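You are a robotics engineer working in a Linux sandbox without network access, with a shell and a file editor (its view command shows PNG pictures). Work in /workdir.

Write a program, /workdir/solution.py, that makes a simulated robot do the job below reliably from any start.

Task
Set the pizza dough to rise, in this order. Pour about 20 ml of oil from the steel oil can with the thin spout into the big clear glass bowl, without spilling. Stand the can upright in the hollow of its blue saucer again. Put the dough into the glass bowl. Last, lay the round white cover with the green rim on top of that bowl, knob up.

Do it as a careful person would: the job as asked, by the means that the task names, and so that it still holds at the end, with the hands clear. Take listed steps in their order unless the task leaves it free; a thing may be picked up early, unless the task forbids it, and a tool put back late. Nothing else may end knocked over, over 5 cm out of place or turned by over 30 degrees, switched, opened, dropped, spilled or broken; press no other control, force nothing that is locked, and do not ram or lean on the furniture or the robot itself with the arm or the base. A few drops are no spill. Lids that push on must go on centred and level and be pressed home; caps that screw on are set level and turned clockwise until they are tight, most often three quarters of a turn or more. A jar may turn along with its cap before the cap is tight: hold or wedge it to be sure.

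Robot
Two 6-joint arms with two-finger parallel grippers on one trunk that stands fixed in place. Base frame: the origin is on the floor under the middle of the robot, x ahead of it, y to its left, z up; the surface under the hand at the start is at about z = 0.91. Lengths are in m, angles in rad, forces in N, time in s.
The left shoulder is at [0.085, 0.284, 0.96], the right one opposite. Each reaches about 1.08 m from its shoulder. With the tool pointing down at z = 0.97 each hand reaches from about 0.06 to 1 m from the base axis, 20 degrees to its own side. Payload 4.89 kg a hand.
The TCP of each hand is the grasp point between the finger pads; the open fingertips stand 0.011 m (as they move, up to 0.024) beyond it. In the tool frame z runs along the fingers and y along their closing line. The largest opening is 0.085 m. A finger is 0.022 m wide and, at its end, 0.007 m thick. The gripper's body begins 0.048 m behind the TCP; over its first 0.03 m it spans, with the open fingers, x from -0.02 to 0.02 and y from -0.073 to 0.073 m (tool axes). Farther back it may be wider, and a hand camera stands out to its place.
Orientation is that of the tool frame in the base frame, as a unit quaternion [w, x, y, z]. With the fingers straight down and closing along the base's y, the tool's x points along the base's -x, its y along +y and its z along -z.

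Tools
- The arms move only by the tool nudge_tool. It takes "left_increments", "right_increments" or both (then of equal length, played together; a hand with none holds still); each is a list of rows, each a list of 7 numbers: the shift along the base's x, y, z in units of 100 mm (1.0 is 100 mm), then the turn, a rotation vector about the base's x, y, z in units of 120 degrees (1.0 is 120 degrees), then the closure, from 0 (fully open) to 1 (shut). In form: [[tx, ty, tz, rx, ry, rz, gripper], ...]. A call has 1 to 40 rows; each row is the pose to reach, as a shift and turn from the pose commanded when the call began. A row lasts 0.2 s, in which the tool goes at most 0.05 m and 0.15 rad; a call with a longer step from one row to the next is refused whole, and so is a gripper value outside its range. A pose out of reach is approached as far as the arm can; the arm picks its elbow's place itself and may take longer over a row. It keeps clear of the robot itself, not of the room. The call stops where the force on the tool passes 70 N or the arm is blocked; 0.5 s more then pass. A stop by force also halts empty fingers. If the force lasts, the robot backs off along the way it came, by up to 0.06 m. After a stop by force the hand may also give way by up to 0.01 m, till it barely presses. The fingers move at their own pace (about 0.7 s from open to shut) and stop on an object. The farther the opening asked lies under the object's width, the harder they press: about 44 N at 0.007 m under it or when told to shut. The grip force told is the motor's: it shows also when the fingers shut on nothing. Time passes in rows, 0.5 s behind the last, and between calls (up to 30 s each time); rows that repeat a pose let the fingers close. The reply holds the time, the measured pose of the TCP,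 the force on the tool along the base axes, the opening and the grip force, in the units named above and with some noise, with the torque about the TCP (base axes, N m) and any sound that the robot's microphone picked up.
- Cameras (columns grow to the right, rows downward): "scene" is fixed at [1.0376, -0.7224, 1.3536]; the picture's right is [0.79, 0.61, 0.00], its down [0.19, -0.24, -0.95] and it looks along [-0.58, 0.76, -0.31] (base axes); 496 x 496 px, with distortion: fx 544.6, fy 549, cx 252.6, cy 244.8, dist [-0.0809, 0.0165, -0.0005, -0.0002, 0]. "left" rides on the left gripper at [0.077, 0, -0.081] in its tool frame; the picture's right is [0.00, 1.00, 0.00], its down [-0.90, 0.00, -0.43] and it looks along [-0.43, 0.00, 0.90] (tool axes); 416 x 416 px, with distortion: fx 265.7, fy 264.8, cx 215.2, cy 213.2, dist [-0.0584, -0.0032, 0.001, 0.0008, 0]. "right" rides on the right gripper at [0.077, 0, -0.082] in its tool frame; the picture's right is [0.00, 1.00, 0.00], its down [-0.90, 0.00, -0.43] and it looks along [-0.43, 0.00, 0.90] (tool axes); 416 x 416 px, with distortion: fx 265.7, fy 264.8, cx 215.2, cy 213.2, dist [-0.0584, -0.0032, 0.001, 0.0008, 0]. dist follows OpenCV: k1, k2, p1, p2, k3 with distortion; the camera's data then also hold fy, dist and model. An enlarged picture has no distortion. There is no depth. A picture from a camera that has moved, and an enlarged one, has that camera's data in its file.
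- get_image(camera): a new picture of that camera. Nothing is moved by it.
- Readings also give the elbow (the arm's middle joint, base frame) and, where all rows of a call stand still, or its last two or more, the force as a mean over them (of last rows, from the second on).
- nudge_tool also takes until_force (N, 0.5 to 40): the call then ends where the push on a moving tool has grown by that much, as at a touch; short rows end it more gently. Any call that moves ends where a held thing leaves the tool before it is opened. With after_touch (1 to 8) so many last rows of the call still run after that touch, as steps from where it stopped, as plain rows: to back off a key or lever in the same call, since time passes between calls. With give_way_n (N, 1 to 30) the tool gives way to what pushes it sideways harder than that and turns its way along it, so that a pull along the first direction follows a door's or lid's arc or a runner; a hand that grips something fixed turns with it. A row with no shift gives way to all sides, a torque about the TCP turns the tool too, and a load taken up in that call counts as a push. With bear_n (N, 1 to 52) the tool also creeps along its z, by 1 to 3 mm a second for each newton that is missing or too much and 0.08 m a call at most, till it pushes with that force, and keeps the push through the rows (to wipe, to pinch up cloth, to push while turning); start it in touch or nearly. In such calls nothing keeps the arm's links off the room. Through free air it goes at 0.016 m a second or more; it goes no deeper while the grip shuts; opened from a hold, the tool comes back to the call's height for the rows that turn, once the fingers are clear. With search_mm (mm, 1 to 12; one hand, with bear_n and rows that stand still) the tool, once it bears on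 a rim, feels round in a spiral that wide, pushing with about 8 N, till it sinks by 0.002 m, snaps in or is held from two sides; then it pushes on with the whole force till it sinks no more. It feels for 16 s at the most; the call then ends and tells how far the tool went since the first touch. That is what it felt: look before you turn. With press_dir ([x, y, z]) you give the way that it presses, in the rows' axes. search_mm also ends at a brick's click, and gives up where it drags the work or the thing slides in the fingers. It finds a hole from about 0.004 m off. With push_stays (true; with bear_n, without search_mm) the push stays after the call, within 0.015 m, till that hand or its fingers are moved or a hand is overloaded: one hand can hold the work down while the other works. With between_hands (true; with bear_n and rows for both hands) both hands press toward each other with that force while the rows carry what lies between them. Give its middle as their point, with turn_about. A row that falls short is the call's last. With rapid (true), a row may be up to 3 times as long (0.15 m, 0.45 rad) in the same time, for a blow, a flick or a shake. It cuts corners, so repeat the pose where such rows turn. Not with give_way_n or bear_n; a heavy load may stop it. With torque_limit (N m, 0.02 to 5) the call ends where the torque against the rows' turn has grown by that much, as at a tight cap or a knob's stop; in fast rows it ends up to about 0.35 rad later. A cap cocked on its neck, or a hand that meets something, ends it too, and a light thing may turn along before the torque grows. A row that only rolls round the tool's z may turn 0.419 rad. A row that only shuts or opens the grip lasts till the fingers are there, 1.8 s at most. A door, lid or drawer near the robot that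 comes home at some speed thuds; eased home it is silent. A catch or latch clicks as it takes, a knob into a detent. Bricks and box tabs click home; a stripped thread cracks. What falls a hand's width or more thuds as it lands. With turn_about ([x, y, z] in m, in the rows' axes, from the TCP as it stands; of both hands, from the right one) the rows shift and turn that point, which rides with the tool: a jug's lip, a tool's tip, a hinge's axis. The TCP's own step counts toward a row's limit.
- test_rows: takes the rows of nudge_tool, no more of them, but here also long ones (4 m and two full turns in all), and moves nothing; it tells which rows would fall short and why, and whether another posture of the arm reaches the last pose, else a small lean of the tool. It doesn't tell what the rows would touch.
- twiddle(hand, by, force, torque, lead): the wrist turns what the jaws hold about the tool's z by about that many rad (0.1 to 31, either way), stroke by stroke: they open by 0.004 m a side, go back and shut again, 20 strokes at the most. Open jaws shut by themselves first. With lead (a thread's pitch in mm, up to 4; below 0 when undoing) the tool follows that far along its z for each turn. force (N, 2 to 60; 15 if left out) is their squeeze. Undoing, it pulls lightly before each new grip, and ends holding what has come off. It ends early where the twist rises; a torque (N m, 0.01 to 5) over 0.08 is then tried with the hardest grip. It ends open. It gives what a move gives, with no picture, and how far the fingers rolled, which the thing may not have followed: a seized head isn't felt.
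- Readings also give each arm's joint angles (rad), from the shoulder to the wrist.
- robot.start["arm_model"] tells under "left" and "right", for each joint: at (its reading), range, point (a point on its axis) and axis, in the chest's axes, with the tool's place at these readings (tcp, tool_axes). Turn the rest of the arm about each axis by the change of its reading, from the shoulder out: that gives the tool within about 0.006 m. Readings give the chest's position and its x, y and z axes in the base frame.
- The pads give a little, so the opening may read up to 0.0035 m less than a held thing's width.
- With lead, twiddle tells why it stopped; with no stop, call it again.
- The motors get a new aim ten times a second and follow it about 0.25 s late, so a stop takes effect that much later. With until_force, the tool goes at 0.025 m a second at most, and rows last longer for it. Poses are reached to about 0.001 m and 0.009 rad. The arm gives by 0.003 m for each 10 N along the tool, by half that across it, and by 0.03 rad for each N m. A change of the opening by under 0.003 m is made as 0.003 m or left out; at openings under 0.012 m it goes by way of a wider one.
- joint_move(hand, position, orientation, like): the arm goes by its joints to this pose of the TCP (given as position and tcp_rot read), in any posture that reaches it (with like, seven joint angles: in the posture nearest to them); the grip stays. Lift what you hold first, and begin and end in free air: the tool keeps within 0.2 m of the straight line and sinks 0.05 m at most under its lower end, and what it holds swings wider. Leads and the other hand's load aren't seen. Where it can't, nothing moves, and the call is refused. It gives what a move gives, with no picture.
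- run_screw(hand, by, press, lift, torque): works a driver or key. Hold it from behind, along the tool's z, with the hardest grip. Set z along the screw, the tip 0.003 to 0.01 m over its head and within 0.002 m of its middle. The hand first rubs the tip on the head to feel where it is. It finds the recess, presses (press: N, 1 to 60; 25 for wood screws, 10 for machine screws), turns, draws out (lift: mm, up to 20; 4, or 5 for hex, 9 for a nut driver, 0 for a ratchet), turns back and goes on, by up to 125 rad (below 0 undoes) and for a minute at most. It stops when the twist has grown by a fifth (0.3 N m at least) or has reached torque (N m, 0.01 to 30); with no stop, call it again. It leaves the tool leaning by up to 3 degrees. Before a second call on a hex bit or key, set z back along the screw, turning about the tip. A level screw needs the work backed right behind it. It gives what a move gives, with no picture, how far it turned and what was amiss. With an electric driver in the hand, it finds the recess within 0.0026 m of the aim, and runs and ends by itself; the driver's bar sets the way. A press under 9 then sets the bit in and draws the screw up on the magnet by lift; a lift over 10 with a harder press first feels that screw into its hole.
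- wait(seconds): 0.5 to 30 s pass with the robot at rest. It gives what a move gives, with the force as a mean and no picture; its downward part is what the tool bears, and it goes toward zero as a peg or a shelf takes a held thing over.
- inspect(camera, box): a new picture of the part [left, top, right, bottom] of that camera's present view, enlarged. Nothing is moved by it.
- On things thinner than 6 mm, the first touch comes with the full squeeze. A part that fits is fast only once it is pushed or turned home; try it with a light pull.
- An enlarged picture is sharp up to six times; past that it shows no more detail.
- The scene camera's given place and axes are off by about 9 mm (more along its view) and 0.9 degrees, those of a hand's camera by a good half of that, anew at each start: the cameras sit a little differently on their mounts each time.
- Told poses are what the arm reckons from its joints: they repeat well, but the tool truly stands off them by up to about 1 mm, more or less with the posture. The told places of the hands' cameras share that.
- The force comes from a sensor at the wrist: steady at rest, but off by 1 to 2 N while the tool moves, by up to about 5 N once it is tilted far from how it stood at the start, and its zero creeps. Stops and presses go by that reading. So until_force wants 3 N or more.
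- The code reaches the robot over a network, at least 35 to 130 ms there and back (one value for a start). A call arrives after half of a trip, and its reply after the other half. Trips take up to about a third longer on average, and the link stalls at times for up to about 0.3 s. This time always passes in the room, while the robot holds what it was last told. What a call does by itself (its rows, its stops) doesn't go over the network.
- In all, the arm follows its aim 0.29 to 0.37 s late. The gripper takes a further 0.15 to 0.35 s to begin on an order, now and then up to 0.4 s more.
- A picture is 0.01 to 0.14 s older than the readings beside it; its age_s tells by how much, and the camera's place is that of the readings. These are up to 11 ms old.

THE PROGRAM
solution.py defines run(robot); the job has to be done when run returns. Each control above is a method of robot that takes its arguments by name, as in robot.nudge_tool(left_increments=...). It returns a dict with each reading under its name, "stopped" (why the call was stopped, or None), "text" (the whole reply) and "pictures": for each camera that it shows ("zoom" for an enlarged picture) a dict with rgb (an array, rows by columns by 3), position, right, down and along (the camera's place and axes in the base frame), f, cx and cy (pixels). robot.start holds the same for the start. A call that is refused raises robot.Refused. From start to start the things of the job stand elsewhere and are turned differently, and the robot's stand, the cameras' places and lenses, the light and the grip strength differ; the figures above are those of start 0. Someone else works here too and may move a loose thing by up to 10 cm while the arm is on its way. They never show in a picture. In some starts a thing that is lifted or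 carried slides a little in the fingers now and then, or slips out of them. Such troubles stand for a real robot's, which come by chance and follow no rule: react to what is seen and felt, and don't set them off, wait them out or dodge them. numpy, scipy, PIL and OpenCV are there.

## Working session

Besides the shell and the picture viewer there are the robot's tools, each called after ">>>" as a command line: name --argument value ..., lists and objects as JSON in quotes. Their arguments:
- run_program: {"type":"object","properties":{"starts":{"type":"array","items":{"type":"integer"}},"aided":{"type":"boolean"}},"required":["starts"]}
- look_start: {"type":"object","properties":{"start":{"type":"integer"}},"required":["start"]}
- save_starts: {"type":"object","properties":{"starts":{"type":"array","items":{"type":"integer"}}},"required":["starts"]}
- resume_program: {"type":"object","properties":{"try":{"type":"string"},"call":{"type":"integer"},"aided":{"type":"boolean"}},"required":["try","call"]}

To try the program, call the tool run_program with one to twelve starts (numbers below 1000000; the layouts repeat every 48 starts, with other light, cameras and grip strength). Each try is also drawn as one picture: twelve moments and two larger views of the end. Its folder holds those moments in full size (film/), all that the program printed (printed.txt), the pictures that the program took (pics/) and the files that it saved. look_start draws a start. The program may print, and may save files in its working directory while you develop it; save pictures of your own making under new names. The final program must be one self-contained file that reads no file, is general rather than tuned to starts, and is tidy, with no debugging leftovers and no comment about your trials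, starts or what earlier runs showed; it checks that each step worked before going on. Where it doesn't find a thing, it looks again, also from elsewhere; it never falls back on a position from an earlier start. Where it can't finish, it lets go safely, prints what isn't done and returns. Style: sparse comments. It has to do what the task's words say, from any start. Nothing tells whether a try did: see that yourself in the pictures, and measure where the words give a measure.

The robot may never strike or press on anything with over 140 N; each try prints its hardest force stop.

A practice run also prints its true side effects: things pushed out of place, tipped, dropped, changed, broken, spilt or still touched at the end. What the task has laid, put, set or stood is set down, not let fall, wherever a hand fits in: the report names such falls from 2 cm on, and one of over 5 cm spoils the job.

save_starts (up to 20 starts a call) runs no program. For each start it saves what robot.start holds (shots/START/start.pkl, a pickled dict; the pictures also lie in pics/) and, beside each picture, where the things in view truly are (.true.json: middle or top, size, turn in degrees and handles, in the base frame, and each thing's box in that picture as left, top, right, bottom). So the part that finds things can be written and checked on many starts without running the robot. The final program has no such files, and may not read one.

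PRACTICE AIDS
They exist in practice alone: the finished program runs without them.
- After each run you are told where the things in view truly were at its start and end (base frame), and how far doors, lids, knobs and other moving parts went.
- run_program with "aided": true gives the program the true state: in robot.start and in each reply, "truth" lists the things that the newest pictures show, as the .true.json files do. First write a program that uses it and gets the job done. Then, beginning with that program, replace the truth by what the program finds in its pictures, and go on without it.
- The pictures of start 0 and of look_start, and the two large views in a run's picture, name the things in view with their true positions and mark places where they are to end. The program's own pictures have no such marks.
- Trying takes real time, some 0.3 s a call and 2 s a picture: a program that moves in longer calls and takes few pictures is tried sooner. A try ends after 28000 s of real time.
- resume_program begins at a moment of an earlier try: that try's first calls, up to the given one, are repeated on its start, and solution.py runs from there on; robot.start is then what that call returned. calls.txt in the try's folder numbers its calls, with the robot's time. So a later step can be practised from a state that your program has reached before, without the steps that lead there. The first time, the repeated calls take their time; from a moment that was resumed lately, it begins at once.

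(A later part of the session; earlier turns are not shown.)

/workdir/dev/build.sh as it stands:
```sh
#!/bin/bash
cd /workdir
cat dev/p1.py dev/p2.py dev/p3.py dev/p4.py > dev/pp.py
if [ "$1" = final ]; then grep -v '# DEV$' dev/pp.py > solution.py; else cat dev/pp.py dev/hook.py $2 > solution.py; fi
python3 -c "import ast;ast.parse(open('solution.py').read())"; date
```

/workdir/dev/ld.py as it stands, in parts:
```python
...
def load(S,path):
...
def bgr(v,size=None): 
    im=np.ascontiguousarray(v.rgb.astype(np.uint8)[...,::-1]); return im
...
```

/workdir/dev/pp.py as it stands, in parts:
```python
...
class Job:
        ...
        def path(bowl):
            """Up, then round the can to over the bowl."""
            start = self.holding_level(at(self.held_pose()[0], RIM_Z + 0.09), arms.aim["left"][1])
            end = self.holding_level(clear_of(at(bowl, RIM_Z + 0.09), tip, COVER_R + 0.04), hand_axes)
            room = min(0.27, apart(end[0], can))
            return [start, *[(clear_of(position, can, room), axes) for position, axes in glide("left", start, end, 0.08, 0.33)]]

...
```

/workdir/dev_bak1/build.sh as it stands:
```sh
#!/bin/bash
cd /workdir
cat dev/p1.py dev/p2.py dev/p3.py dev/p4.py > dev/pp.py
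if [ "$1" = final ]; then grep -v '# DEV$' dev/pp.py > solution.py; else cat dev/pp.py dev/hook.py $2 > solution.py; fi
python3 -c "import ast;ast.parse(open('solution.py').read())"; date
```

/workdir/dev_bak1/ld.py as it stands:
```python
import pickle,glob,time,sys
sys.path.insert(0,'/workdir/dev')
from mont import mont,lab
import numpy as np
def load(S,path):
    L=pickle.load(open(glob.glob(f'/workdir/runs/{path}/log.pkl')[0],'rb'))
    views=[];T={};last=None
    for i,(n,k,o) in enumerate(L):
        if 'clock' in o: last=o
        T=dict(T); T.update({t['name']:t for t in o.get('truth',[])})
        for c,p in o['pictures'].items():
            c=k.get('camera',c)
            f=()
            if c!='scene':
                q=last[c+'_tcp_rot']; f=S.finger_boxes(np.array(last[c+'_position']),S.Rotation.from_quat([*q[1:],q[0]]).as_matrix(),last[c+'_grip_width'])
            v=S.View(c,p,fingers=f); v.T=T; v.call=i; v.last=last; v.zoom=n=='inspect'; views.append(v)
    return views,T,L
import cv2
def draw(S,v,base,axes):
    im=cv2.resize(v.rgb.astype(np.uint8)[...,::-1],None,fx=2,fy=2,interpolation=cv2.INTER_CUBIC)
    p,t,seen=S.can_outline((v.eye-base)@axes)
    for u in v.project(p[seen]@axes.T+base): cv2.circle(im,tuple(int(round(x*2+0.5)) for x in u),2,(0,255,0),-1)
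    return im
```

>>> run_program --starts '[13,14,16,17]' --aided true

```text
start 13: the program ran to its end; ended at 61 s after 30 calls; force stops 0; side effects: spilled 21 ml or g; oil can is still touched; something was spilt; picture: runs/012_start13/film.png
truly, at the start (base frame, m): steel oil can middle [0.713, 0.223, 0.998], turned -114.0 degrees; glass mixing bowl middle [0.481, -0.077, 0.965], turned -102.0 degrees; pizza dough middle [0.618, -0.321, 0.933]; round bowl cover middle [0.439, 0.381, 0.929], turned -19.0 degrees; glass bowl rim top [0.481, -0.077, 1.02], turned -102.0 degrees; oil can lid middle [0.715, 0.228, 1.094], turned to -0.0 degrees (shut 0.0, open 105.0)
truly, at the end (base frame, m): steel oil can middle [0.672, 0.149, 1.143], turned -133.0 degrees; glass mixing bowl middle [0.481, -0.077, 0.965], turned -102.0 degrees; saucer top [0.715, 0.228, 0.914], turned -90.0 degrees; pizza dough middle [0.618, -0.321, 0.933]; round bowl cover middle [0.439, 0.381, 0.929], turned -19.0 degrees; glass bowl rim top [0.481, -0.077, 1.02], turned -102.0 degrees; oil can lid middle [0.678, 0.149, 1.239], turned to -0.0 degrees (shut 0.0, open 105.0); blue saucer middle [0.715, 0.228, 0.92], turned -90.0 degrees; brush bristles middle [0.783, 0.139, 0.916], turned to 1.7 degrees (shut -60.0, open 60.0); silicone basting brush middle [0.84, 0.205, 0.916], turned -131.0 degrees
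truly, parts that move: oil can lid turns from 0 (shut) to 105 (open) degrees: -0 at the start, -0 to -0 on the way, -0 at the end; brush bristles turns from -60 (shut) to 60 (open) degrees: 1.7 at the start, 1.7 to 1.7 on the way, 1.7 at the end
011_start13 63 65.9 (238) About 21 ml of oil are in the bowl. lag 0.2

start 14: the program ran to its end; ended at 56 s after 30 calls; force stops 0; side effects: spilled 18 ml or g; oil can is still touched; something was spilt; picture: runs/012_start14/film.png
truly, at the start (base frame, m): steel oil can middle [0.663, 0.323, 0.998], turned -114.0 degrees; glass mixing bowl middle [0.606, 0.022, 0.965], turned 102.0 degrees; saucer top [0.665, 0.328, 0.914], turned -90.0 degrees; pizza dough middle [0.568, -0.221, 0.933]; round bowl cover middle [0.375, 0.499, 0.929], turned -128.0 degrees; glass bowl rim top [0.606, 0.022, 1.02], turned 102.0 degrees; oil can lid middle [0.665, 0.328, 1.094], turned to -0.0 degrees (shut 0.0, open 105.0); blue saucer middle [0.665, 0.328, 0.92], turned -90.0 degrees
truly, at the end (base frame, m): steel oil can middle [0.737, 0.287, 1.157], turned -116.0 degrees; glass mixing bowl middle [0.606, 0.022, 0.965], turned 102.0 degrees; saucer top [0.665, 0.328, 0.914], turned -90.0 degrees; pizza dough middle [0.568, -0.221, 0.933]; round bowl cover middle [0.375, 0.499, 0.929], turned -128.0 degrees; glass bowl rim top [0.606, 0.022, 1.02], turned 102.0 degrees; oil can lid middle [0.74, 0.291, 1.253], turned to -0.0 degrees (shut 0.0, open 105.0); silicone basting brush middle [0.79, 0.305, 0.916], turned -131.0 degrees; brush bristles middle [0.733, 0.239, 0.916], turned to 1.7 degrees (shut -60.0, open 60.0); blue saucer middle [0.665, 0.328, 0.92], turned -90.0 degrees; steel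 mixer bowl middle [0.839, 0.594, 0.994], turned -82.0 degrees
truly, parts that move: oil can lid turns from 0 (shut) to 105 (open) degrees: -0 at the start, -0 to -0 on the way, -0 at the end; brush bristles turns from -60 (shut) to 60 (open) degrees: 1.7 at the start, 1.7 to 1.7 on the way, 1.7 at the end
011_start14 63 60.1 (224) About 19 ml of oil are in the bowl. lag 0.1

start 16: the program ran to its end; ended at 56 s after 30 calls; force stops 0; side effects: spilled 22 ml or g; oil can is still touched; something was spilt; picture: runs/012_start16/film.png
truly, at the start (base frame, m): steel oil can middle [0.663, 0.273, 0.998], turned -114.0 degrees; glass mixing bowl middle [0.429, -0.004, 0.965], turned 97.0 degrees; saucer top [0.665, 0.278, 0.914], turned -90.0 degrees; pizza dough middle [0.568, -0.271, 0.933]; round bowl cover middle [0.348, 0.389, 0.929], turned 92.0 degrees; glass bowl rim top [0.429, -0.004, 1.02], turned 97.0 degrees; oil can lid middle [0.665, 0.278, 1.094], turned to -0.0 degrees (shut 0.0, open 105.0); blue saucer middle [0.665, 0.278, 0.92], turned -90.0 degrees; brush bristles middle [0.733, 0.189, 0.916], turned to 1.7 degrees (shut -60.0, open 60.0); silicone basting brush middle [0.79, 0.255, 0.916], turned -131.0 degrees
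truly, at the end (base frame, m): steel oil can middle [0.611, 0.23, 1.16], turned -133.0 degrees; glass mixing bowl middle [0.429, -0.004, 0.965], turned 97.0 degrees; saucer top [0.665, 0.278, 0.914], turned -90.0 degrees; pizza dough middle [0.568, -0.271, 0.933]; round bowl cover middle [0.348, 0.389, 0.929], turned 92.0 degrees; glass bowl rim top [0.429, -0.004, 1.02], turned 97.0 degrees; oil can lid middle [0.616, 0.23, 1.256], turned to -0.0 degrees (shut 0.0, open 105.0); blue saucer middle [0.665, 0.278, 0.92], turned -90.0 degrees; brush bristles middle [0.733, 0.189, 0.916], turned to 1.7 degrees (shut -60.0, open 60.0); silicone basting brush middle [0.79, 0.255, 0.916], turned -131.0 degrees; steel mixer bowl middle [0.839, 0.544, 0.994], turned -82.0 degrees
truly, parts that move: oil can lid turns from 0 (shut) to 105 (open) degrees: -0 at the start, -0 to -0 on the way, -0 at the end; brush bristles turns from -60 (shut) to 60 (open) degrees: 1.7 at the start, 1.7 to 1.7 on the way, 1.7 at the end
011_start16 63 61.0 (213) About 22 ml of oil are in the bowl. lag 0.1

start 17: the program ran to its end; ended at 59 s after 31 calls; force stops 0; side effects: spilled 23 ml or g; oil can is still touched; something was spilt; picture: runs/012_start17/film.png
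truly, at the start (base frame, m): steel oil can middle [0.663, 0.273, 0.998], turned -114.0 degrees; glass mixing bowl middle [0.375, -0.004, 0.965], turned -32.0 degrees; saucer top [0.665, 0.278, 0.914], turned -90.0 degrees; pizza dough middle [0.568, -0.271, 0.933]; round bowl cover middle [0.395, 0.451, 0.929], turned -175.0 degrees; glass bowl rim top [0.375, -0.004, 1.02], turned -32.0 degrees; oil can lid middle [0.665, 0.278, 1.094], turned to -0.0 degrees (shut 0.0, open 105.0)
truly, at the end (base frame, m): steel oil can middle [0.58, 0.21, 1.158], turned -133.0 degrees; glass mixing bowl middle [0.375, -0.004, 0.965], turned -32.0 degrees; saucer top [0.665, 0.278, 0.914], turned -90.0 degrees; pizza dough middle [0.568, -0.271, 0.933]; round bowl cover middle [0.395, 0.451, 0.929], turned -175.0 degrees; glass bowl rim top [0.375, -0.004, 1.02], turned -32.0 degrees; oil can lid middle [0.586, 0.218, 1.253], turned to -0.0 degrees (shut 0.0, open 105.0); blue saucer middle [0.665, 0.278, 0.92], turned -90.0 degrees; brush bristles middle [0.733, 0.189, 0.916], turned to 1.7 degrees (shut -60.0, open 60.0); silicone basting brush middle [0.79, 0.255, 0.916], turned -131.0 degrees
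truly, parts that move: oil can lid turns from 0 (shut) to 105 (open) degrees: -0 at the start, -0 to -0 on the way, -0 at the end; brush bristles turns from -60 (shut) to 60 (open) degrees: 1.7 at the start, 1.7 to 1.7 on the way, 1.7 at the end
011_start17 65 62.9 (295) About 22 ml of oil are in the bowl. lag 0.5
```

```bash
cd /workdir; dev/build.sh
```

```text
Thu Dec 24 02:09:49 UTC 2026
```

>>> run_program --starts '[48,49,50,51,54,55,56,60,63,64,66,67]' --aided true

```text
start 48: the program ran to its end; ended at 271 s after 193 calls; force stops 0; side effects: none; picture: runs/013_start48/film.png
truly, at the start (base frame, m): steel oil can middle [0.663, 0.273, 0.998], turned -114.0 degrees; glass mixing bowl middle [0.59, 0.028, 0.965], turned -3.0 degrees; saucer top [0.665, 0.278, 0.914], turned -90.0 degrees; pizza dough middle [0.568, -0.271, 0.933]; round bowl cover middle [0.389, 0.422, 0.929], turned -81.0 degrees; glass bowl rim top [0.59, 0.028, 1.02], turned -3.0 degrees; oil can lid middle [0.665, 0.278, 1.094], turned to -0.0 degrees (shut 0.0, open 105.0)
truly, at the end (base frame, m): steel oil can middle [0.663, 0.274, 0.998], turned -114.0 degrees; glass mixing bowl middle [0.59, 0.028, 0.965], turned -3.0 degrees; pizza dough middle [0.568, -0.271, 0.933]; round bowl cover middle [0.389, 0.422, 0.929], turned -81.0 degrees; glass bowl rim top [0.59, 0.028, 1.02], turned -3.0 degrees; oil can lid middle [0.665, 0.278, 1.094], turned to -0.0 degrees (shut 0.0, open 105.0); blue saucer middle [0.665, 0.278, 0.92], turned -90.0 degrees; brush bristles middle [0.733, 0.189, 0.916], turned to 1.7 degrees (shut -60.0, open 60.0); silicone basting brush middle [0.79, 0.255, 0.916], turned -131.0 degrees
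truly, parts that move: oil can lid turns from 0 (shut) to 105 (open) degrees: -0 at the start, -0 to -0 on the way, -0 at the end; brush bristles turns from -60 (shut) to 60 (open) degrees: 1.7 at the start, 1.7 to 1.7 on the way, 1.7 at the end
About 19 ml of oil are in the bowl.
Trouble with the dough: it is not where it was expected
Trouble with the dough: it is not where it was expected
Trouble with the dough: it is not where it was expected
Trouble with the dough: it is not where it was expected
Trouble with the dough: it is not where it was expected
Trouble with the dough: it is not where it was expected
Trouble with the dough: it is not where it was expected
Not done: dough in the bowl; cover on the bowl

start 49: the program ran to its end; ended at 186 s after 148 calls; force stops 0; side effects: none; picture: runs/013_start49/film.png
truly, at the start (base frame, m): steel oil can middle [0.713, 0.223, 0.998], turned -114.0 degrees; glass mixing bowl middle [0.573, -0.082, 0.965], turned 174.0 degrees; saucer top [0.715, 0.228, 0.914], turned -90.0 degrees; pizza dough middle [0.618, -0.321, 0.933]; round bowl cover middle [0.411, 0.279, 0.929], turned 155.0 degrees; glass bowl rim top [0.573, -0.082, 1.02], turned 174.0 degrees; oil can lid middle [0.715, 0.228, 1.094], turned to -0.0 degrees (shut 0.0, open 105.0)
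truly, at the end (base frame, m): steel oil can middle [0.712, 0.223, 0.998], turned -118.0 degrees; glass mixing bowl middle [0.573, -0.082, 0.965], turned 174.0 degrees; round bowl cover middle [0.574, -0.082, 1.039], turned 91.0 degrees; glass bowl rim top [0.573, -0.082, 1.02], turned 174.0 degrees; oil can lid middle [0.714, 0.228, 1.094], turned to -0.0 degrees (shut 0.0, open 105.0); brush bristles middle [0.783, 0.139, 0.916], turned to 1.7 degrees (shut -60.0, open 60.0)
truly, parts that move: oil can lid turns from 0 (shut) to 105 (open) degrees: -0 at the start, -0 to -0 on the way, -0 at the end; brush bristles turns from -60 (shut) to 60 (open) degrees: 1.7 at the start, 1.7 to 1.7 on the way, 1.7 at the end
About 19 ml of oil are in the bowl.
Trouble with the cover: stopped in row 3 (left hand): the held thing left the tool; the commanded pose is now the measured one
The dough is set to rise.

start 50: the program ran to its end; ended at 159 s after 129 calls; force stops 0; side effects: none; picture: runs/013_start50/film.png
truly, at the start (base frame, m): steel oil can middle [0.663, 0.273, 0.998], turned -114.0 degrees; glass mixing bowl middle [0.439, -0.021, 0.965], turned -3.0 degrees; saucer top [0.665, 0.278, 0.914], turned -90.0 degrees; pizza dough middle [0.568, -0.271, 0.933]; round bowl cover middle [0.388, 0.451, 0.929], turned -24.0 degrees; glass bowl rim top [0.439, -0.021, 1.02], turned -3.0 degrees; oil can lid middle [0.665, 0.278, 1.094], turned to -0.0 degrees (shut 0.0, open 105.0)
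truly, at the end (base frame, m): steel oil can middle [0.663, 0.274, 0.998], turned -113.0 degrees; glass mixing bowl middle [0.439, -0.021, 0.965], turned -3.0 degrees; round bowl cover middle [0.44, -0.021, 1.039], turned -84.0 degrees; glass bowl rim top [0.439, -0.021, 1.02], turned -3.0 degrees
truly, parts that move: oil can lid turns from 0 (shut) to 105 (open) degrees: -0 at the start, -0 to -0 on the way, -0 at the end; brush bristles turns from -60 (shut) to 60 (open) degrees: 1.7 at the start, 1.7 to 1.7 on the way, 1.7 at the end
About 20 ml of oil are in the bowl.
The dough is set to rise.

start 51: the program ran to its end; ended at 154 s after 131 calls; force stops 0; side effects: none; picture: runs/013_start51/film.png
truly, at the start (base frame, m): steel oil can middle [0.663, 0.273, 0.998], turned -114.0 degrees; glass mixing bowl middle [0.738, -0.003, 0.965], turned 78.0 degrees; saucer top [0.665, 0.278, 0.914], turned -90.0 degrees; pizza dough middle [0.568, -0.271, 0.933]; round bowl cover middle [0.358, 0.48, 0.929], turned -112.0 degrees; glass bowl rim top [0.738, -0.003, 1.02], turned 78.0 degrees; oil can lid middle [0.665, 0.278, 1.094], turned to -0.0 degrees (shut 0.0, open 105.0); blue saucer middle [0.665, 0.278, 0.92], turned -90.0 degrees
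truly, at the end (base frame, m): steel oil can middle [0.662, 0.274, 0.998], turned -114.0 degrees; glass mixing bowl middle [0.738, -0.003, 0.965], turned 78.0 degrees; saucer top [0.664, 0.278, 0.914], turned -90.0 degrees; round bowl cover middle [0.738, -0.002, 1.039], turned 173.0 degrees; glass bowl rim top [0.738, -0.003, 1.02], turned 78.0 degrees; oil can lid middle [0.665, 0.279, 1.094], turned to -0.0 degrees (shut 0.0, open 105.0); brush bristles middle [0.733, 0.189, 0.916], turned to 1.7 degrees (shut -60.0, open 60.0); silicone basting brush middle [0.79, 0.255, 0.916], turned -131.0 degrees; blue saucer middle [0.664, 0.278, 0.92], turned -90.0 degrees
truly, parts that move: oil can lid turns from 0 (shut) to 105 (open) degrees: -0 at the start, -0 to -0 on the way, -0 at the end; brush bristles turns from -60 (shut) to 60 (open) degrees: 1.7 at the start, 1.7 to 1.7 on the way, 1.7 at the end
About 19 ml of oil are in the bowl.
The dough is set to rise.

start 54: the program ran to its end; ended at 218 s after 183 calls; force stops 0; side effects: none; picture: runs/013_start54/film.png
truly, at the start (base frame, m): steel oil can middle [0.613, 0.273, 0.998], turned -114.0 degrees; glass mixing bowl middle [0.478, -0.001, 0.965], turned -98.0 degrees; saucer top [0.615, 0.278, 0.914], turned -90.0 degrees; pizza dough middle [0.518, -0.271, 0.933]; round bowl cover middle [0.338, 0.384, 0.929], turned -100.0 degrees; glass bowl rim top [0.478, -0.001, 1.02], turned -98.0 degrees; oil can lid middle [0.615, 0.278, 1.094], turned to -0.0 degrees (shut 0.0, open 105.0); blue saucer middle [0.615, 0.278, 0.92], turned -90.0 degrees; brush bristles middle [0.683, 0.189, 0.916], turned to 1.7 degrees (shut -60.0, open 60.0); silicone basting brush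 middle [0.74, 0.255, 0.916], turned -131.0 degrees
truly, at the end (base frame, m): steel oil can middle [0.613, 0.274, 0.998], turned -114.0 degrees; glass mixing bowl middle [0.478, -0.001, 0.965], turned -98.0 degrees; round bowl cover middle [0.478, -0.001, 1.039], turned -160.0 degrees; glass bowl rim top [0.478, -0.001, 1.02], turned -98.0 degrees; oil can lid middle [0.615, 0.279, 1.094], turned to -0.0 degrees (shut 0.0, open 105.0); brush bristles middle [0.683, 0.189, 0.916], turned to 1.7 degrees (shut -60.0, open 60.0); blue saucer middle [0.615, 0.278, 0.92], turned -90.0 degrees
truly, parts that move: oil can lid turns from 0 (shut) to 105 (open) degrees: -0 at the start, -0 to -0 on the way, -0 at the end; brush bristles turns from -60 (shut) to 60 (open) degrees: 1.7 at the start, 1.7 to 1.7 on the way, 1.7 at the end
About 22 ml of oil are in the bowl.
Trouble with the cover: it doesn't come to rest in its place
The dough is set to rise.

start 55: the program ran to its end; ended at 158 s after 129 calls; force stops 0; side effects: none; picture: runs/013_start55/film.png
truly, at the start (base frame, m): steel oil can middle [0.663, 0.223, 0.998], turned -114.0 degrees; glass mixing bowl middle [0.421, -0.069, 0.965], turned 84.0 degrees; saucer top [0.665, 0.228, 0.914], turned -90.0 degrees; pizza dough middle [0.568, -0.321, 0.933]; round bowl cover middle [0.407, 0.263, 0.929], turned -5.0 degrees; glass bowl rim top [0.421, -0.069, 1.02], turned 84.0 degrees; oil can lid middle [0.665, 0.228, 1.094], turned to -0.0 degrees (shut 0.0, open 105.0)
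truly, at the end (base frame, m): steel oil can middle [0.662, 0.224, 0.998], turned -114.0 degrees; glass mixing bowl middle [0.421, -0.069, 0.965], turned 84.0 degrees; saucer top [0.664, 0.228, 0.914], turned -90.0 degrees; round bowl cover middle [0.42, -0.07, 1.039], turned -64.0 degrees; glass bowl rim top [0.421, -0.069, 1.02], turned 84.0 degrees; oil can lid middle [0.664, 0.228, 1.094], turned to -0.0 degrees (shut 0.0, open 105.0)
truly, parts that move: oil can lid turns from 0 (shut) to 105 (open) degrees: -0 at the start, -0 to -0 on the way, -0 at the end; brush bristles turns from -60 (shut) to 60 (open) degrees: 1.7 at the start, 1.7 to 1.7 on the way, 1.7 at the end
About 18 ml of oil are in the bowl.
The dough is set to rise.

start 56: the program ran to its end; ended at 432 s after 318 calls; force stops 0; side effects: bowl cover was dropped, not set down; round bowl cover was let fall 9 cm into its place; picture: runs/013_start56/film.png
truly, at the start (base frame, m): steel oil can middle [0.663, 0.223, 0.998], turned -114.0 degrees; glass mixing bowl middle [0.631, -0.057, 0.965], turned 162.0 degrees; saucer top [0.665, 0.228, 0.914], turned -90.0 degrees; pizza dough middle [0.568, -0.321, 0.933]; round bowl cover middle [0.398, 0.362, 0.929], turned 92.0 degrees; glass bowl rim top [0.631, -0.057, 1.02], turned 162.0 degrees; oil can lid middle [0.665, 0.228, 1.094], turned to -0.0 degrees (shut 0.0, open 105.0)
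truly, at the end (base frame, m): steel oil can middle [0.663, 0.223, 0.998], turned -106.0 degrees; glass mixing bowl middle [0.631, -0.057, 0.965], turned 162.0 degrees; pizza dough middle [0.629, -0.058, 0.952]; round bowl cover middle [0.395, 0.368, 0.929], turned 96.0 degrees; glass bowl rim top [0.631, -0.057, 1.02], turned 162.0 degrees; oil can lid middle [0.664, 0.228, 1.094], turned to -0.0 degrees (shut 0.0, open 105.0); blue saucer middle [0.665, 0.228, 0.92], turned -90.0 degrees
truly, parts that move: oil can lid turns from 0 (shut) to 105 (open) degrees: -0 at the start, -0 to -0 on the way, -0 at the end; brush bristles turns from -60 (shut) to 60 (open) degrees: 1.7 at the start, 1.7 to 1.7 on the way, 1.7 at the end
About 20 ml of oil are in the bowl.
Trouble with the cover: it doesn't come to rest in its place
Trouble with the cover: it doesn't come to rest in its place
Trouble with the cover: stopped in row 6 (left hand): the held thing left the tool; the commanded pose is now the measured one
Trouble with the cover: stopped in row 28 (left hand): the held thing left the tool; the commanded pose is now the measured one
Trouble with the cover: stopped in row 1 (left hand): the held thing left the tool; the commanded pose is now the measured one
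Trouble with the cover: it doesn't come to rest in its place
Trouble with the cover: stopped in row 1 (left hand): the held thing left the tool; the commanded pose is now the measured one
Not done: cover on the bowl

start 60: the program ran to its end; ended at 163 s after 143 calls; force stops 0; side effects: none; picture: runs/013_start60/film.png
truly, at the start (base frame, m): steel oil can middle [0.613, 0.273, 0.998], turned -114.0 degrees; glass mixing bowl middle [0.734, -0.023, 0.965], turned -171.0 degrees; saucer top [0.615, 0.278, 0.914], turned -90.0 degrees; pizza dough middle [0.518, -0.271, 0.933]; round bowl cover middle [0.323, 0.188, 0.929], turned 83.0 degrees; glass bowl rim top [0.734, -0.023, 1.02], turned -171.0 degrees; oil can lid middle [0.615, 0.278, 1.094], turned to -0.0 degrees (shut 0.0, open 105.0)
truly, at the end (base frame, m): steel oil can middle [0.611, 0.274, 0.998], turned -125.0 degrees; glass mixing bowl middle [0.734, -0.023, 0.965], turned -171.0 degrees; round bowl cover middle [0.735, -0.023, 1.039], turned 5.0 degrees; glass bowl rim top [0.734, -0.023, 1.02], turned -171.0 degrees; oil can lid middle [0.614, 0.278, 1.094], turned to -0.0 degrees (shut 0.0, open 105.0); brush bristles middle [0.683, 0.189, 0.916], turned to 1.7 degrees (shut -60.0, open 60.0); silicone basting brush middle [0.74, 0.255, 0.916], turned -131.0 degrees; blue saucer middle [0.615, 0.278, 0.92], turned -88.0 degrees
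truly, parts that move: oil can lid turns from 0 (shut) to 105 (open) degrees: -0 at the start, -0 to -0 on the way, -0 at the end; brush bristles turns from -60 (shut) to 60 (open) degrees: 1.7 at the start, 1.7 to 1.7 on the way, 1.7 at the end
About 20 ml of oil are in the bowl.
The dough is set to rise.

start 63: the program ran to its end; ended at 151 s after 131 calls; force stops 0; side effects: none; picture: runs/013_start63/film.png
truly, at the start (base frame, m): steel oil can middle [0.663, 0.273, 0.998], turned -114.0 degrees; glass mixing bowl middle [0.71, -0.036, 0.965], turned 5.0 degrees; pizza dough middle [0.568, -0.271, 0.933]; round bowl cover middle [0.342, 0.232, 0.929], turned -96.0 degrees; glass bowl rim top [0.71, -0.036, 1.02], turned 5.0 degrees; oil can lid middle [0.665, 0.278, 1.094], turned to -0.0 degrees (shut 0.0, open 105.0); blue saucer middle [0.665, 0.278, 0.92], turned -90.0 degrees
truly, at the end (base frame, m): steel oil can middle [0.662, 0.274, 0.998], turned -114.0 degrees; glass mixing bowl middle [0.71, -0.036, 0.965], turned 5.0 degrees; round bowl cover middle [0.711, -0.035, 1.039], turned -173.0 degrees; glass bowl rim top [0.71, -0.036, 1.02], turned 5.0 degrees; oil can lid middle [0.664, 0.279, 1.094], turned to -0.0 degrees (shut 0.0, open 105.0); brush bristles middle [0.733, 0.189, 0.916], turned to 1.7 degrees (shut -60.0, open 60.0); silicone basting brush middle [0.789, 0.255, 0.916], turned -130.0 degrees; blue saucer middle [0.664, 0.279, 0.92], turned -89.0 degrees
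truly, parts that move: oil can lid turns from 0 (shut) to 105 (open) degrees: -0 at the start, -0 to -0 on the way, -0 at the end; brush bristles turns from -60 (shut) to 60 (open) degrees: 1.7 at the start, 1.7 to 1.7 on the way, 1.7 at the end
About 19 ml of oil are in the bowl.
The dough is set to rise.

start 64: the program ran to its end; ended at 153 s after 129 calls; force stops 0; side effects: none; picture: runs/013_start64/film.png
truly, at the start (base frame, m): steel oil can middle [0.663, 0.273, 0.998], turned -114.0 degrees; glass mixing bowl middle [0.429, -0.004, 0.965], turned 97.0 degrees; saucer top [0.665, 0.278, 0.914], turned -90.0 degrees; pizza dough middle [0.568, -0.271, 0.933]; round bowl cover middle [0.348, 0.389, 0.929], turned 92.0 degrees; glass bowl rim top [0.429, -0.004, 1.02], turned 97.0 degrees; oil can lid middle [0.665, 0.278, 1.094], turned to -0.0 degrees (shut 0.0, open 105.0)
truly, at the end (base frame, m): steel oil can middle [0.663, 0.274, 0.998], turned -115.0 degrees; glass mixing bowl middle [0.429, -0.004, 0.965], turned 97.0 degrees; round bowl cover middle [0.428, -0.004, 1.039], turned 32.0 degrees; glass bowl rim top [0.429, -0.004, 1.02], turned 97.0 degrees; oil can lid middle [0.665, 0.279, 1.094], turned to -0.0 degrees (shut 0.0, open 105.0)
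truly, parts that move: oil can lid turns from 0 (shut) to 105 (open) degrees: -0 at the start, -0 to -0 on the way, -0 at the end; brush bristles turns from -60 (shut) to 60 (open) degrees: 1.7 at the start, 1.7 to 1.7 on the way, 1.7 at the end
About 21 ml of oil are in the bowl.
The dough is set to rise.

start 66: the program ran to its end; ended at 263 s after 193 calls; force stops 0; side effects: none; picture: runs/013_start66/film.png
truly, at the start (base frame, m): steel oil can middle [0.613, 0.273, 0.998], turned -114.0 degrees; glass mixing bowl middle [0.443, -0.004, 0.965], turned -2.0 degrees; pizza dough middle [0.518, -0.271, 0.933]; round bowl cover middle [0.325, 0.338, 0.929], turned 65.0 degrees; glass bowl rim top [0.443, -0.004, 1.02], turned -2.0 degrees; oil can lid middle [0.615, 0.278, 1.094], turned to -0.0 degrees (shut 0.0, open 105.0)
truly, at the end (base frame, m): steel oil can middle [0.612, 0.273, 0.998], turned -114.0 degrees; glass mixing bowl middle [0.443, -0.004, 0.965], turned -2.0 degrees; saucer top [0.614, 0.278, 0.914], turned -90.0 degrees; pizza dough middle [0.518, -0.271, 0.933]; round bowl cover middle [0.325, 0.338, 0.929], turned 65.0 degrees; glass bowl rim top [0.443, -0.004, 1.02], turned -2.0 degrees; oil can lid middle [0.614, 0.277, 1.094], turned to -0.0 degrees (shut 0.0, open 105.0); blue saucer middle [0.614, 0.278, 0.92], turned -90.0 degrees
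truly, parts that move: oil can lid turns from 0 (shut) to 105 (open) degrees: -0 at the start, -0 to -0 on the way, -0 at the end; brush bristles turns from -60 (shut) to 60 (open) degrees: 1.7 at the start, 1.7 to 1.7 on the way, 1.7 at the end
About 20 ml of oil are in the bowl.
Trouble with the dough: it is not where it was expected
Trouble with the dough: it is not where it was expected
Trouble with the dough: it is not where it was expected
Trouble with the dough: it is not where it was expected
Trouble with the dough: it is not where it was expected
Trouble with the dough: it is not where it was expected
Trouble with the dough: it is not where it was expected
Not done: dough in the bowl; cover on the bowl

start 67: the program ran to its end; ended at 298 s after 228 calls; force stops 0; side effects: none; picture: runs/013_start67/film.png
truly, at the start (base frame, m): steel oil can middle [0.613, 0.273, 0.998], turned -114.0 degrees; glass mixing bowl middle [0.421, 0.017, 0.965], turned 79.0 degrees; pizza dough middle [0.518, -0.271, 0.933]; round bowl cover middle [0.347, 0.407, 0.929], turned -90.0 degrees; glass bowl rim top [0.421, 0.017, 1.02], turned 79.0 degrees; oil can lid middle [0.615, 0.278, 1.094], turned to -0.0 degrees (shut 0.0, open 105.0)
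truly, at the end (base frame, m): steel oil can middle [0.612, 0.273, 0.999], turned -114.0 degrees; glass mixing bowl middle [0.421, 0.017, 0.965], turned 79.0 degrees; round bowl cover middle [0.421, 0.015, 1.039], turned -150.0 degrees; glass bowl rim top [0.421, 0.017, 1.02], turned 79.0 degrees; oil can lid middle [0.617, 0.276, 1.095], turned to -0.0 degrees (shut 0.0, open 105.0); brush bristles middle [0.683, 0.189, 0.916], turned to 1.7 degrees (shut -60.0, open 60.0); blue saucer middle [0.614, 0.278, 0.92], turned -90.0 degrees
truly, parts that move: oil can lid turns from 0 (shut) to 105 (open) degrees: -0 at the start, -0 to -0 on the way, -0 at the end; brush bristles turns from -60 (shut) to 60 (open) degrees: 1.7 at the start, 1.7 to 1.7 on the way, 1.7 at the end
About 21 ml of oil are in the bowl.
Trouble with the cover: it doesn't come to rest in its place
Trouble with the cover: it doesn't come to rest in its place
The dough is set to rise.
```

```bash
cd /workdir; for s in 48 66; do echo == $s; grep -B4 -m2 "Trouble" runs/013_start$s/notes.txt; done; for s in 54 56 67; do echo == $s;  grep -B22 -m1 "Trouble" runs/013_start$s/notes.txt | cut -c1-100; done
```

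```text
== 48
82 86.0 (425) standing [0.6634, 0.2784, 0.914] yaw -114.0 tilt 0.0 0.460
84 89.7 (433) find_dough [0.5687, -0.2688, 0.935] 1.564
86 92.2 (438) find_dough [0.5674, -0.2672, 0.935] 1.601
88 94.1 (446) find_dough [0.5689, -0.3019, 0.935] -2.807
88 94.1 (446) Trouble with the dough: it is not where it was expected
--
99 110.5 (491) find_dough [0.5693, -0.2691, 0.935] 1.559
101 118.5 (503) find_dough [0.5688, -0.2687, 0.935] 1.568
103 121.0 (507) find_dough [0.5672, -0.2667, 0.935] 1.604
105 122.9 (514) find_dough [0.5693, -0.3024, 0.935] 3.057
105 122.9 (514) Trouble with the dough: it is not where it was expected
== 66
82 83.4 (378) standing [0.613, 0.276, 0.914] yaw -114.0 tilt 0.0 0.454
84 86.9 (386) find_dough [0.5193, -0.2691, 0.935] 1.567
86 89.3 (390) find_dough [0.5181, -0.2674, 0.935] 1.598
88 91.1 (397) find_dough [0.5181, -0.3029, 0.935] 3.005
88 91.1 (397) Trouble with the dough: it is not where it was expected
--
99 106.8 (444) find_dough [0.5193, -0.2699, 0.935] 1.556
101 114.7 (457) find_dough [0.5187, -0.2688, 0.935] 1.566
103 117.1 (461) find_dough [0.518, -0.2676, 0.935] 1.585
105 118.9 (468) find_dough [0.5169, -0.3021, 0.935] 2.516
105 118.9 (468) Trouble with the dough: it is not where it was expected
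== 54
105 114.8 (598) find_dough [0.4766, 0.0055, 0.953] 2.142
107 118.8 (604) loose [0.339, 0.385, 0.9074] yaw 0.0 tilt 0.0 0.944
113 132.1 (629) find_round BOWL [0.474, -0.005, 0.91] 0.322
114 132.1 (631) find_round BOWL [0.476, -0.003, 0.91] 0.341
116 132.1 (635) loose [0.4757, 0.0033, 1.11] yaw -59.9 tilt 0.3 0.567
118 134.9 (641) find_round BOWL [0.475, -0.005, 0.91] 0.259
118 134.9 (641) find_round BOWL [0.477, -0.011, 0.91] 0.259
120 136.8 (646) find_round BOWL [0.474, -0.005, 0.91] 0.322
121 136.8 (648) find_round BOWL [0.476, -0.003, 0.91] 0.341
123 136.8 (653) loose [0.4779, 0.0015, 1.1095] yaw -59.8 tilt 0.5 0.568
125 139.6 (660) find_round BOWL [0.475, -0.005, 0.91] 0.259
125 139.6 (660) find_round BOWL [0.477, -0.011, 0.91] 0.258
127 141.6 (665) find_round BOWL [0.475, -0.005, 0.91] 0.321
128 141.6 (668) find_round BOWL [0.476, -0.003, 0.91] 0.341
130 141.6 (672) loose [0.477, 0.0018, 1.1098] yaw -59.8 tilt 0.5 0.569
132 144.3 (678) find_round BOWL [0.475, -0.005, 0.91] 0.259
132 144.3 (678) find_round BOWL [0.477, -0.011, 0.91] 0.257
134 146.2 (684) find_round BOWL [0.474, -0.005, 0.91] 0.322
135 146.2 (686) find_round BOWL [0.476, -0.003, 0.91] 0.341
137 146.2 (690) loose [0.4773, 0.002, 1.1096] yaw -59.8 tilt 0.5 0.568
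139 149.0 (696) find_round BOWL [0.475, -0.005, 0.91] 0.258
139 149.0 (696) find_round BOWL [0.477, -0.011, 0.91] 0.260
139 149.0 (696) Trouble with the cover: it doesn't come to rest in its place
== 56
111 115.0 (597) find_dough [0.6292, -0.0575, 0.953] 1.931
113 119.1 (605) loose [0.3984, 0.36, 0.909] yaw 0.0 tilt 0.0 0.967
119 132.1 (630) find_round BOWL [0.629, -0.072, 0.91] 0.301
120 132.1 (632) find_round BOWL [0.63, -0.063, 0.91] 0.348
122 132.1 (635) loose [0.6304, -0.0584, 1.1102] yaw -59.8 tilt 0.4 0.618
124 134.8 (641) find_round BOWL [0.629, -0.065, 0.91] 0.261
124 134.8 (641) find_round BOWL [0.631, -0.072, 0.91] 0.255
126 136.7 (646) find_round BOWL [0.629, -0.072, 0.91] 0.304
127 136.7 (648) find_round BOWL [0.63, -0.063, 0.91] 0.348
129 136.7 (653) loose [0.6306, -0.058, 1.1097] yaw -59.8 tilt 0.2 0.617
131 139.4 (659) find_round BOWL [0.629, -0.065, 0.91] 0.261
131 139.4 (659) find_round BOWL [0.631, -0.072, 0.91] 0.257
133 141.4 (665) find_round BOWL [0.629, -0.072, 0.91] 0.299
134 141.4 (667) find_round BOWL [0.63, -0.063, 0.91] 0.348
136 141.4 (670) loose [0.6314, -0.0589, 1.1103] yaw -59.8 tilt 0.2 0.609
138 144.0 (676) find_round BOWL [0.629, -0.065, 0.91] 0.260
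138 144.0 (676) find_round BOWL [0.631, -0.072, 0.91] 0.258
140 145.9 (681) find_round BOWL [0.632, -0.062, 0.91] 0.320
141 145.9 (684) find_round BOWL [0.63, -0.063, 0.91] 0.348
143 145.9 (689) loose [0.6308, -0.0575, 1.1096] yaw -59.8 tilt 0.2 0.616
145 148.6 (695) find_round BOWL [0.629, -0.065, 0.91] 0.259
145 148.6 (695) find_round BOWL [0.631, -0.072, 0.91] 0.256
145 148.6 (695) Trouble with the cover: it doesn't come to rest in its place
== 67
103 121.4 (584) find_dough [0.4179, 0.0198, 0.953] 2.240
105 125.5 (591) loose [0.347, 0.4076, 0.908] yaw 0.0 tilt 0.0 0.951
111 138.6 (615) find_round BOWL [0.42, 0.014, 0.91] 0.302
112 138.6 (617) find_round BOWL [0.42, 0.015, 0.91] 0.328
114 138.6 (620) loose [0.4183, 0.02, 1.1112] yaw -60.1 tilt 0.4 0.607
116 141.7 (628) find_round BOWL [0.419, 0.014, 0.91] 0.262
116 141.7 (628) find_round BOWL [0.422, 0.006, 0.91] 0.257
118 143.8 (634) find_round BOWL [0.42, 0.014, 0.91] 0.303
119 143.8 (637) find_round BOWL [0.42, 0.015, 0.91] 0.326
121 143.8 (641) loose [0.4193, 0.0189, 1.1104] yaw -60.1 tilt 0.3 0.608
123 147.0 (647) find_round BOWL [0.419, 0.014, 0.91] 0.260
123 147.0 (647) find_round BOWL [0.421, 0.006, 0.91] 0.257
125 149.1 (653) find_round BOWL [0.419, 0.014, 0.91] 0.302
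126 149.1 (657) find_round BOWL [0.42, 0.015, 0.91] 0.330
128 149.1 (661) loose [0.4192, 0.0186, 1.1106] yaw -60.1 tilt 0.3 0.611
130 152.4 (667) find_round BOWL [0.42, 0.014, 0.91] 0.264
130 152.4 (668) find_round BOWL [0.421, 0.006, 0.91] 0.258
132 154.5 (673) find_round BOWL [0.419, 0.014, 0.91] 0.299
133 154.5 (676) find_round BOWL [0.42, 0.015, 0.91] 0.328
135 154.5 (680) loose [0.4196, 0.0188, 1.1105] yaw -60.1 tilt 0.3 0.610
137 157.6 (688) find_round BOWL [0.419, 0.014, 0.91] 0.262
137 157.6 (688) find_round BOWL [0.421, 0.006, 0.91] 0.255
137 157.6 (688) Trouble with the cover: it doesn't come to rest in its place
```

```bash
cd /workdir; cat dev/mont.py; python3 - <<'E'
import sys; sys.path.insert(0,'dev')
import pp as S, cv2, numpy as np
from ld import *
ims=[]
for r,cs in (('013_start48',(84,86,88)),('013_start56',(119,120,124))):
    V,T,L=load(S,r); V={v.call:v for v in V if v.camera!='scene'}
    ims.append(np.hstack([cv2.resize(bgr(V[c]),(480,480)) for c in cs]))
cv2.imwrite('pics/a.png',np.vstack(ims))
E
```

```text
import sys,cv2,numpy as np,glob
def mont(ims,cols,out='/workdir/dev/m.png',size=496):
    ims=[cv2.resize(i,(size,int(size*i.shape[0]/i.shape[1])),interpolation=cv2.INTER_AREA if i.shape[1]>size else cv2.INTER_CUBIC) for i in ims]
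    h=max(i.shape[0] for i in ims)
    ims=[np.pad(i,((0,h-i.shape[0]),(0,0),(0,0))) for i in ims]
    while len(ims)%cols: ims.append(np.zeros_like(ims[0]))
    cv2.imwrite(out,np.vstack([np.hstack(ims[i:i+cols]) for i in range(0,len(ims),cols)]))
def lab(im,t):
    im=np.ascontiguousarray(im); cv2.putText(im,t,(3,14),0,0.5,(0,0,0),3); cv2.putText(im,t,(3,14),0,0.5,(255,255,255),1); return im
if __name__=='__main__':
    cols=int(sys.argv[1]); size=int(sys.argv[2])
    mont([lab(cv2.imread(f),f.split('/')[-1]) for f in sys.argv[3:]],cols,size=size)
```

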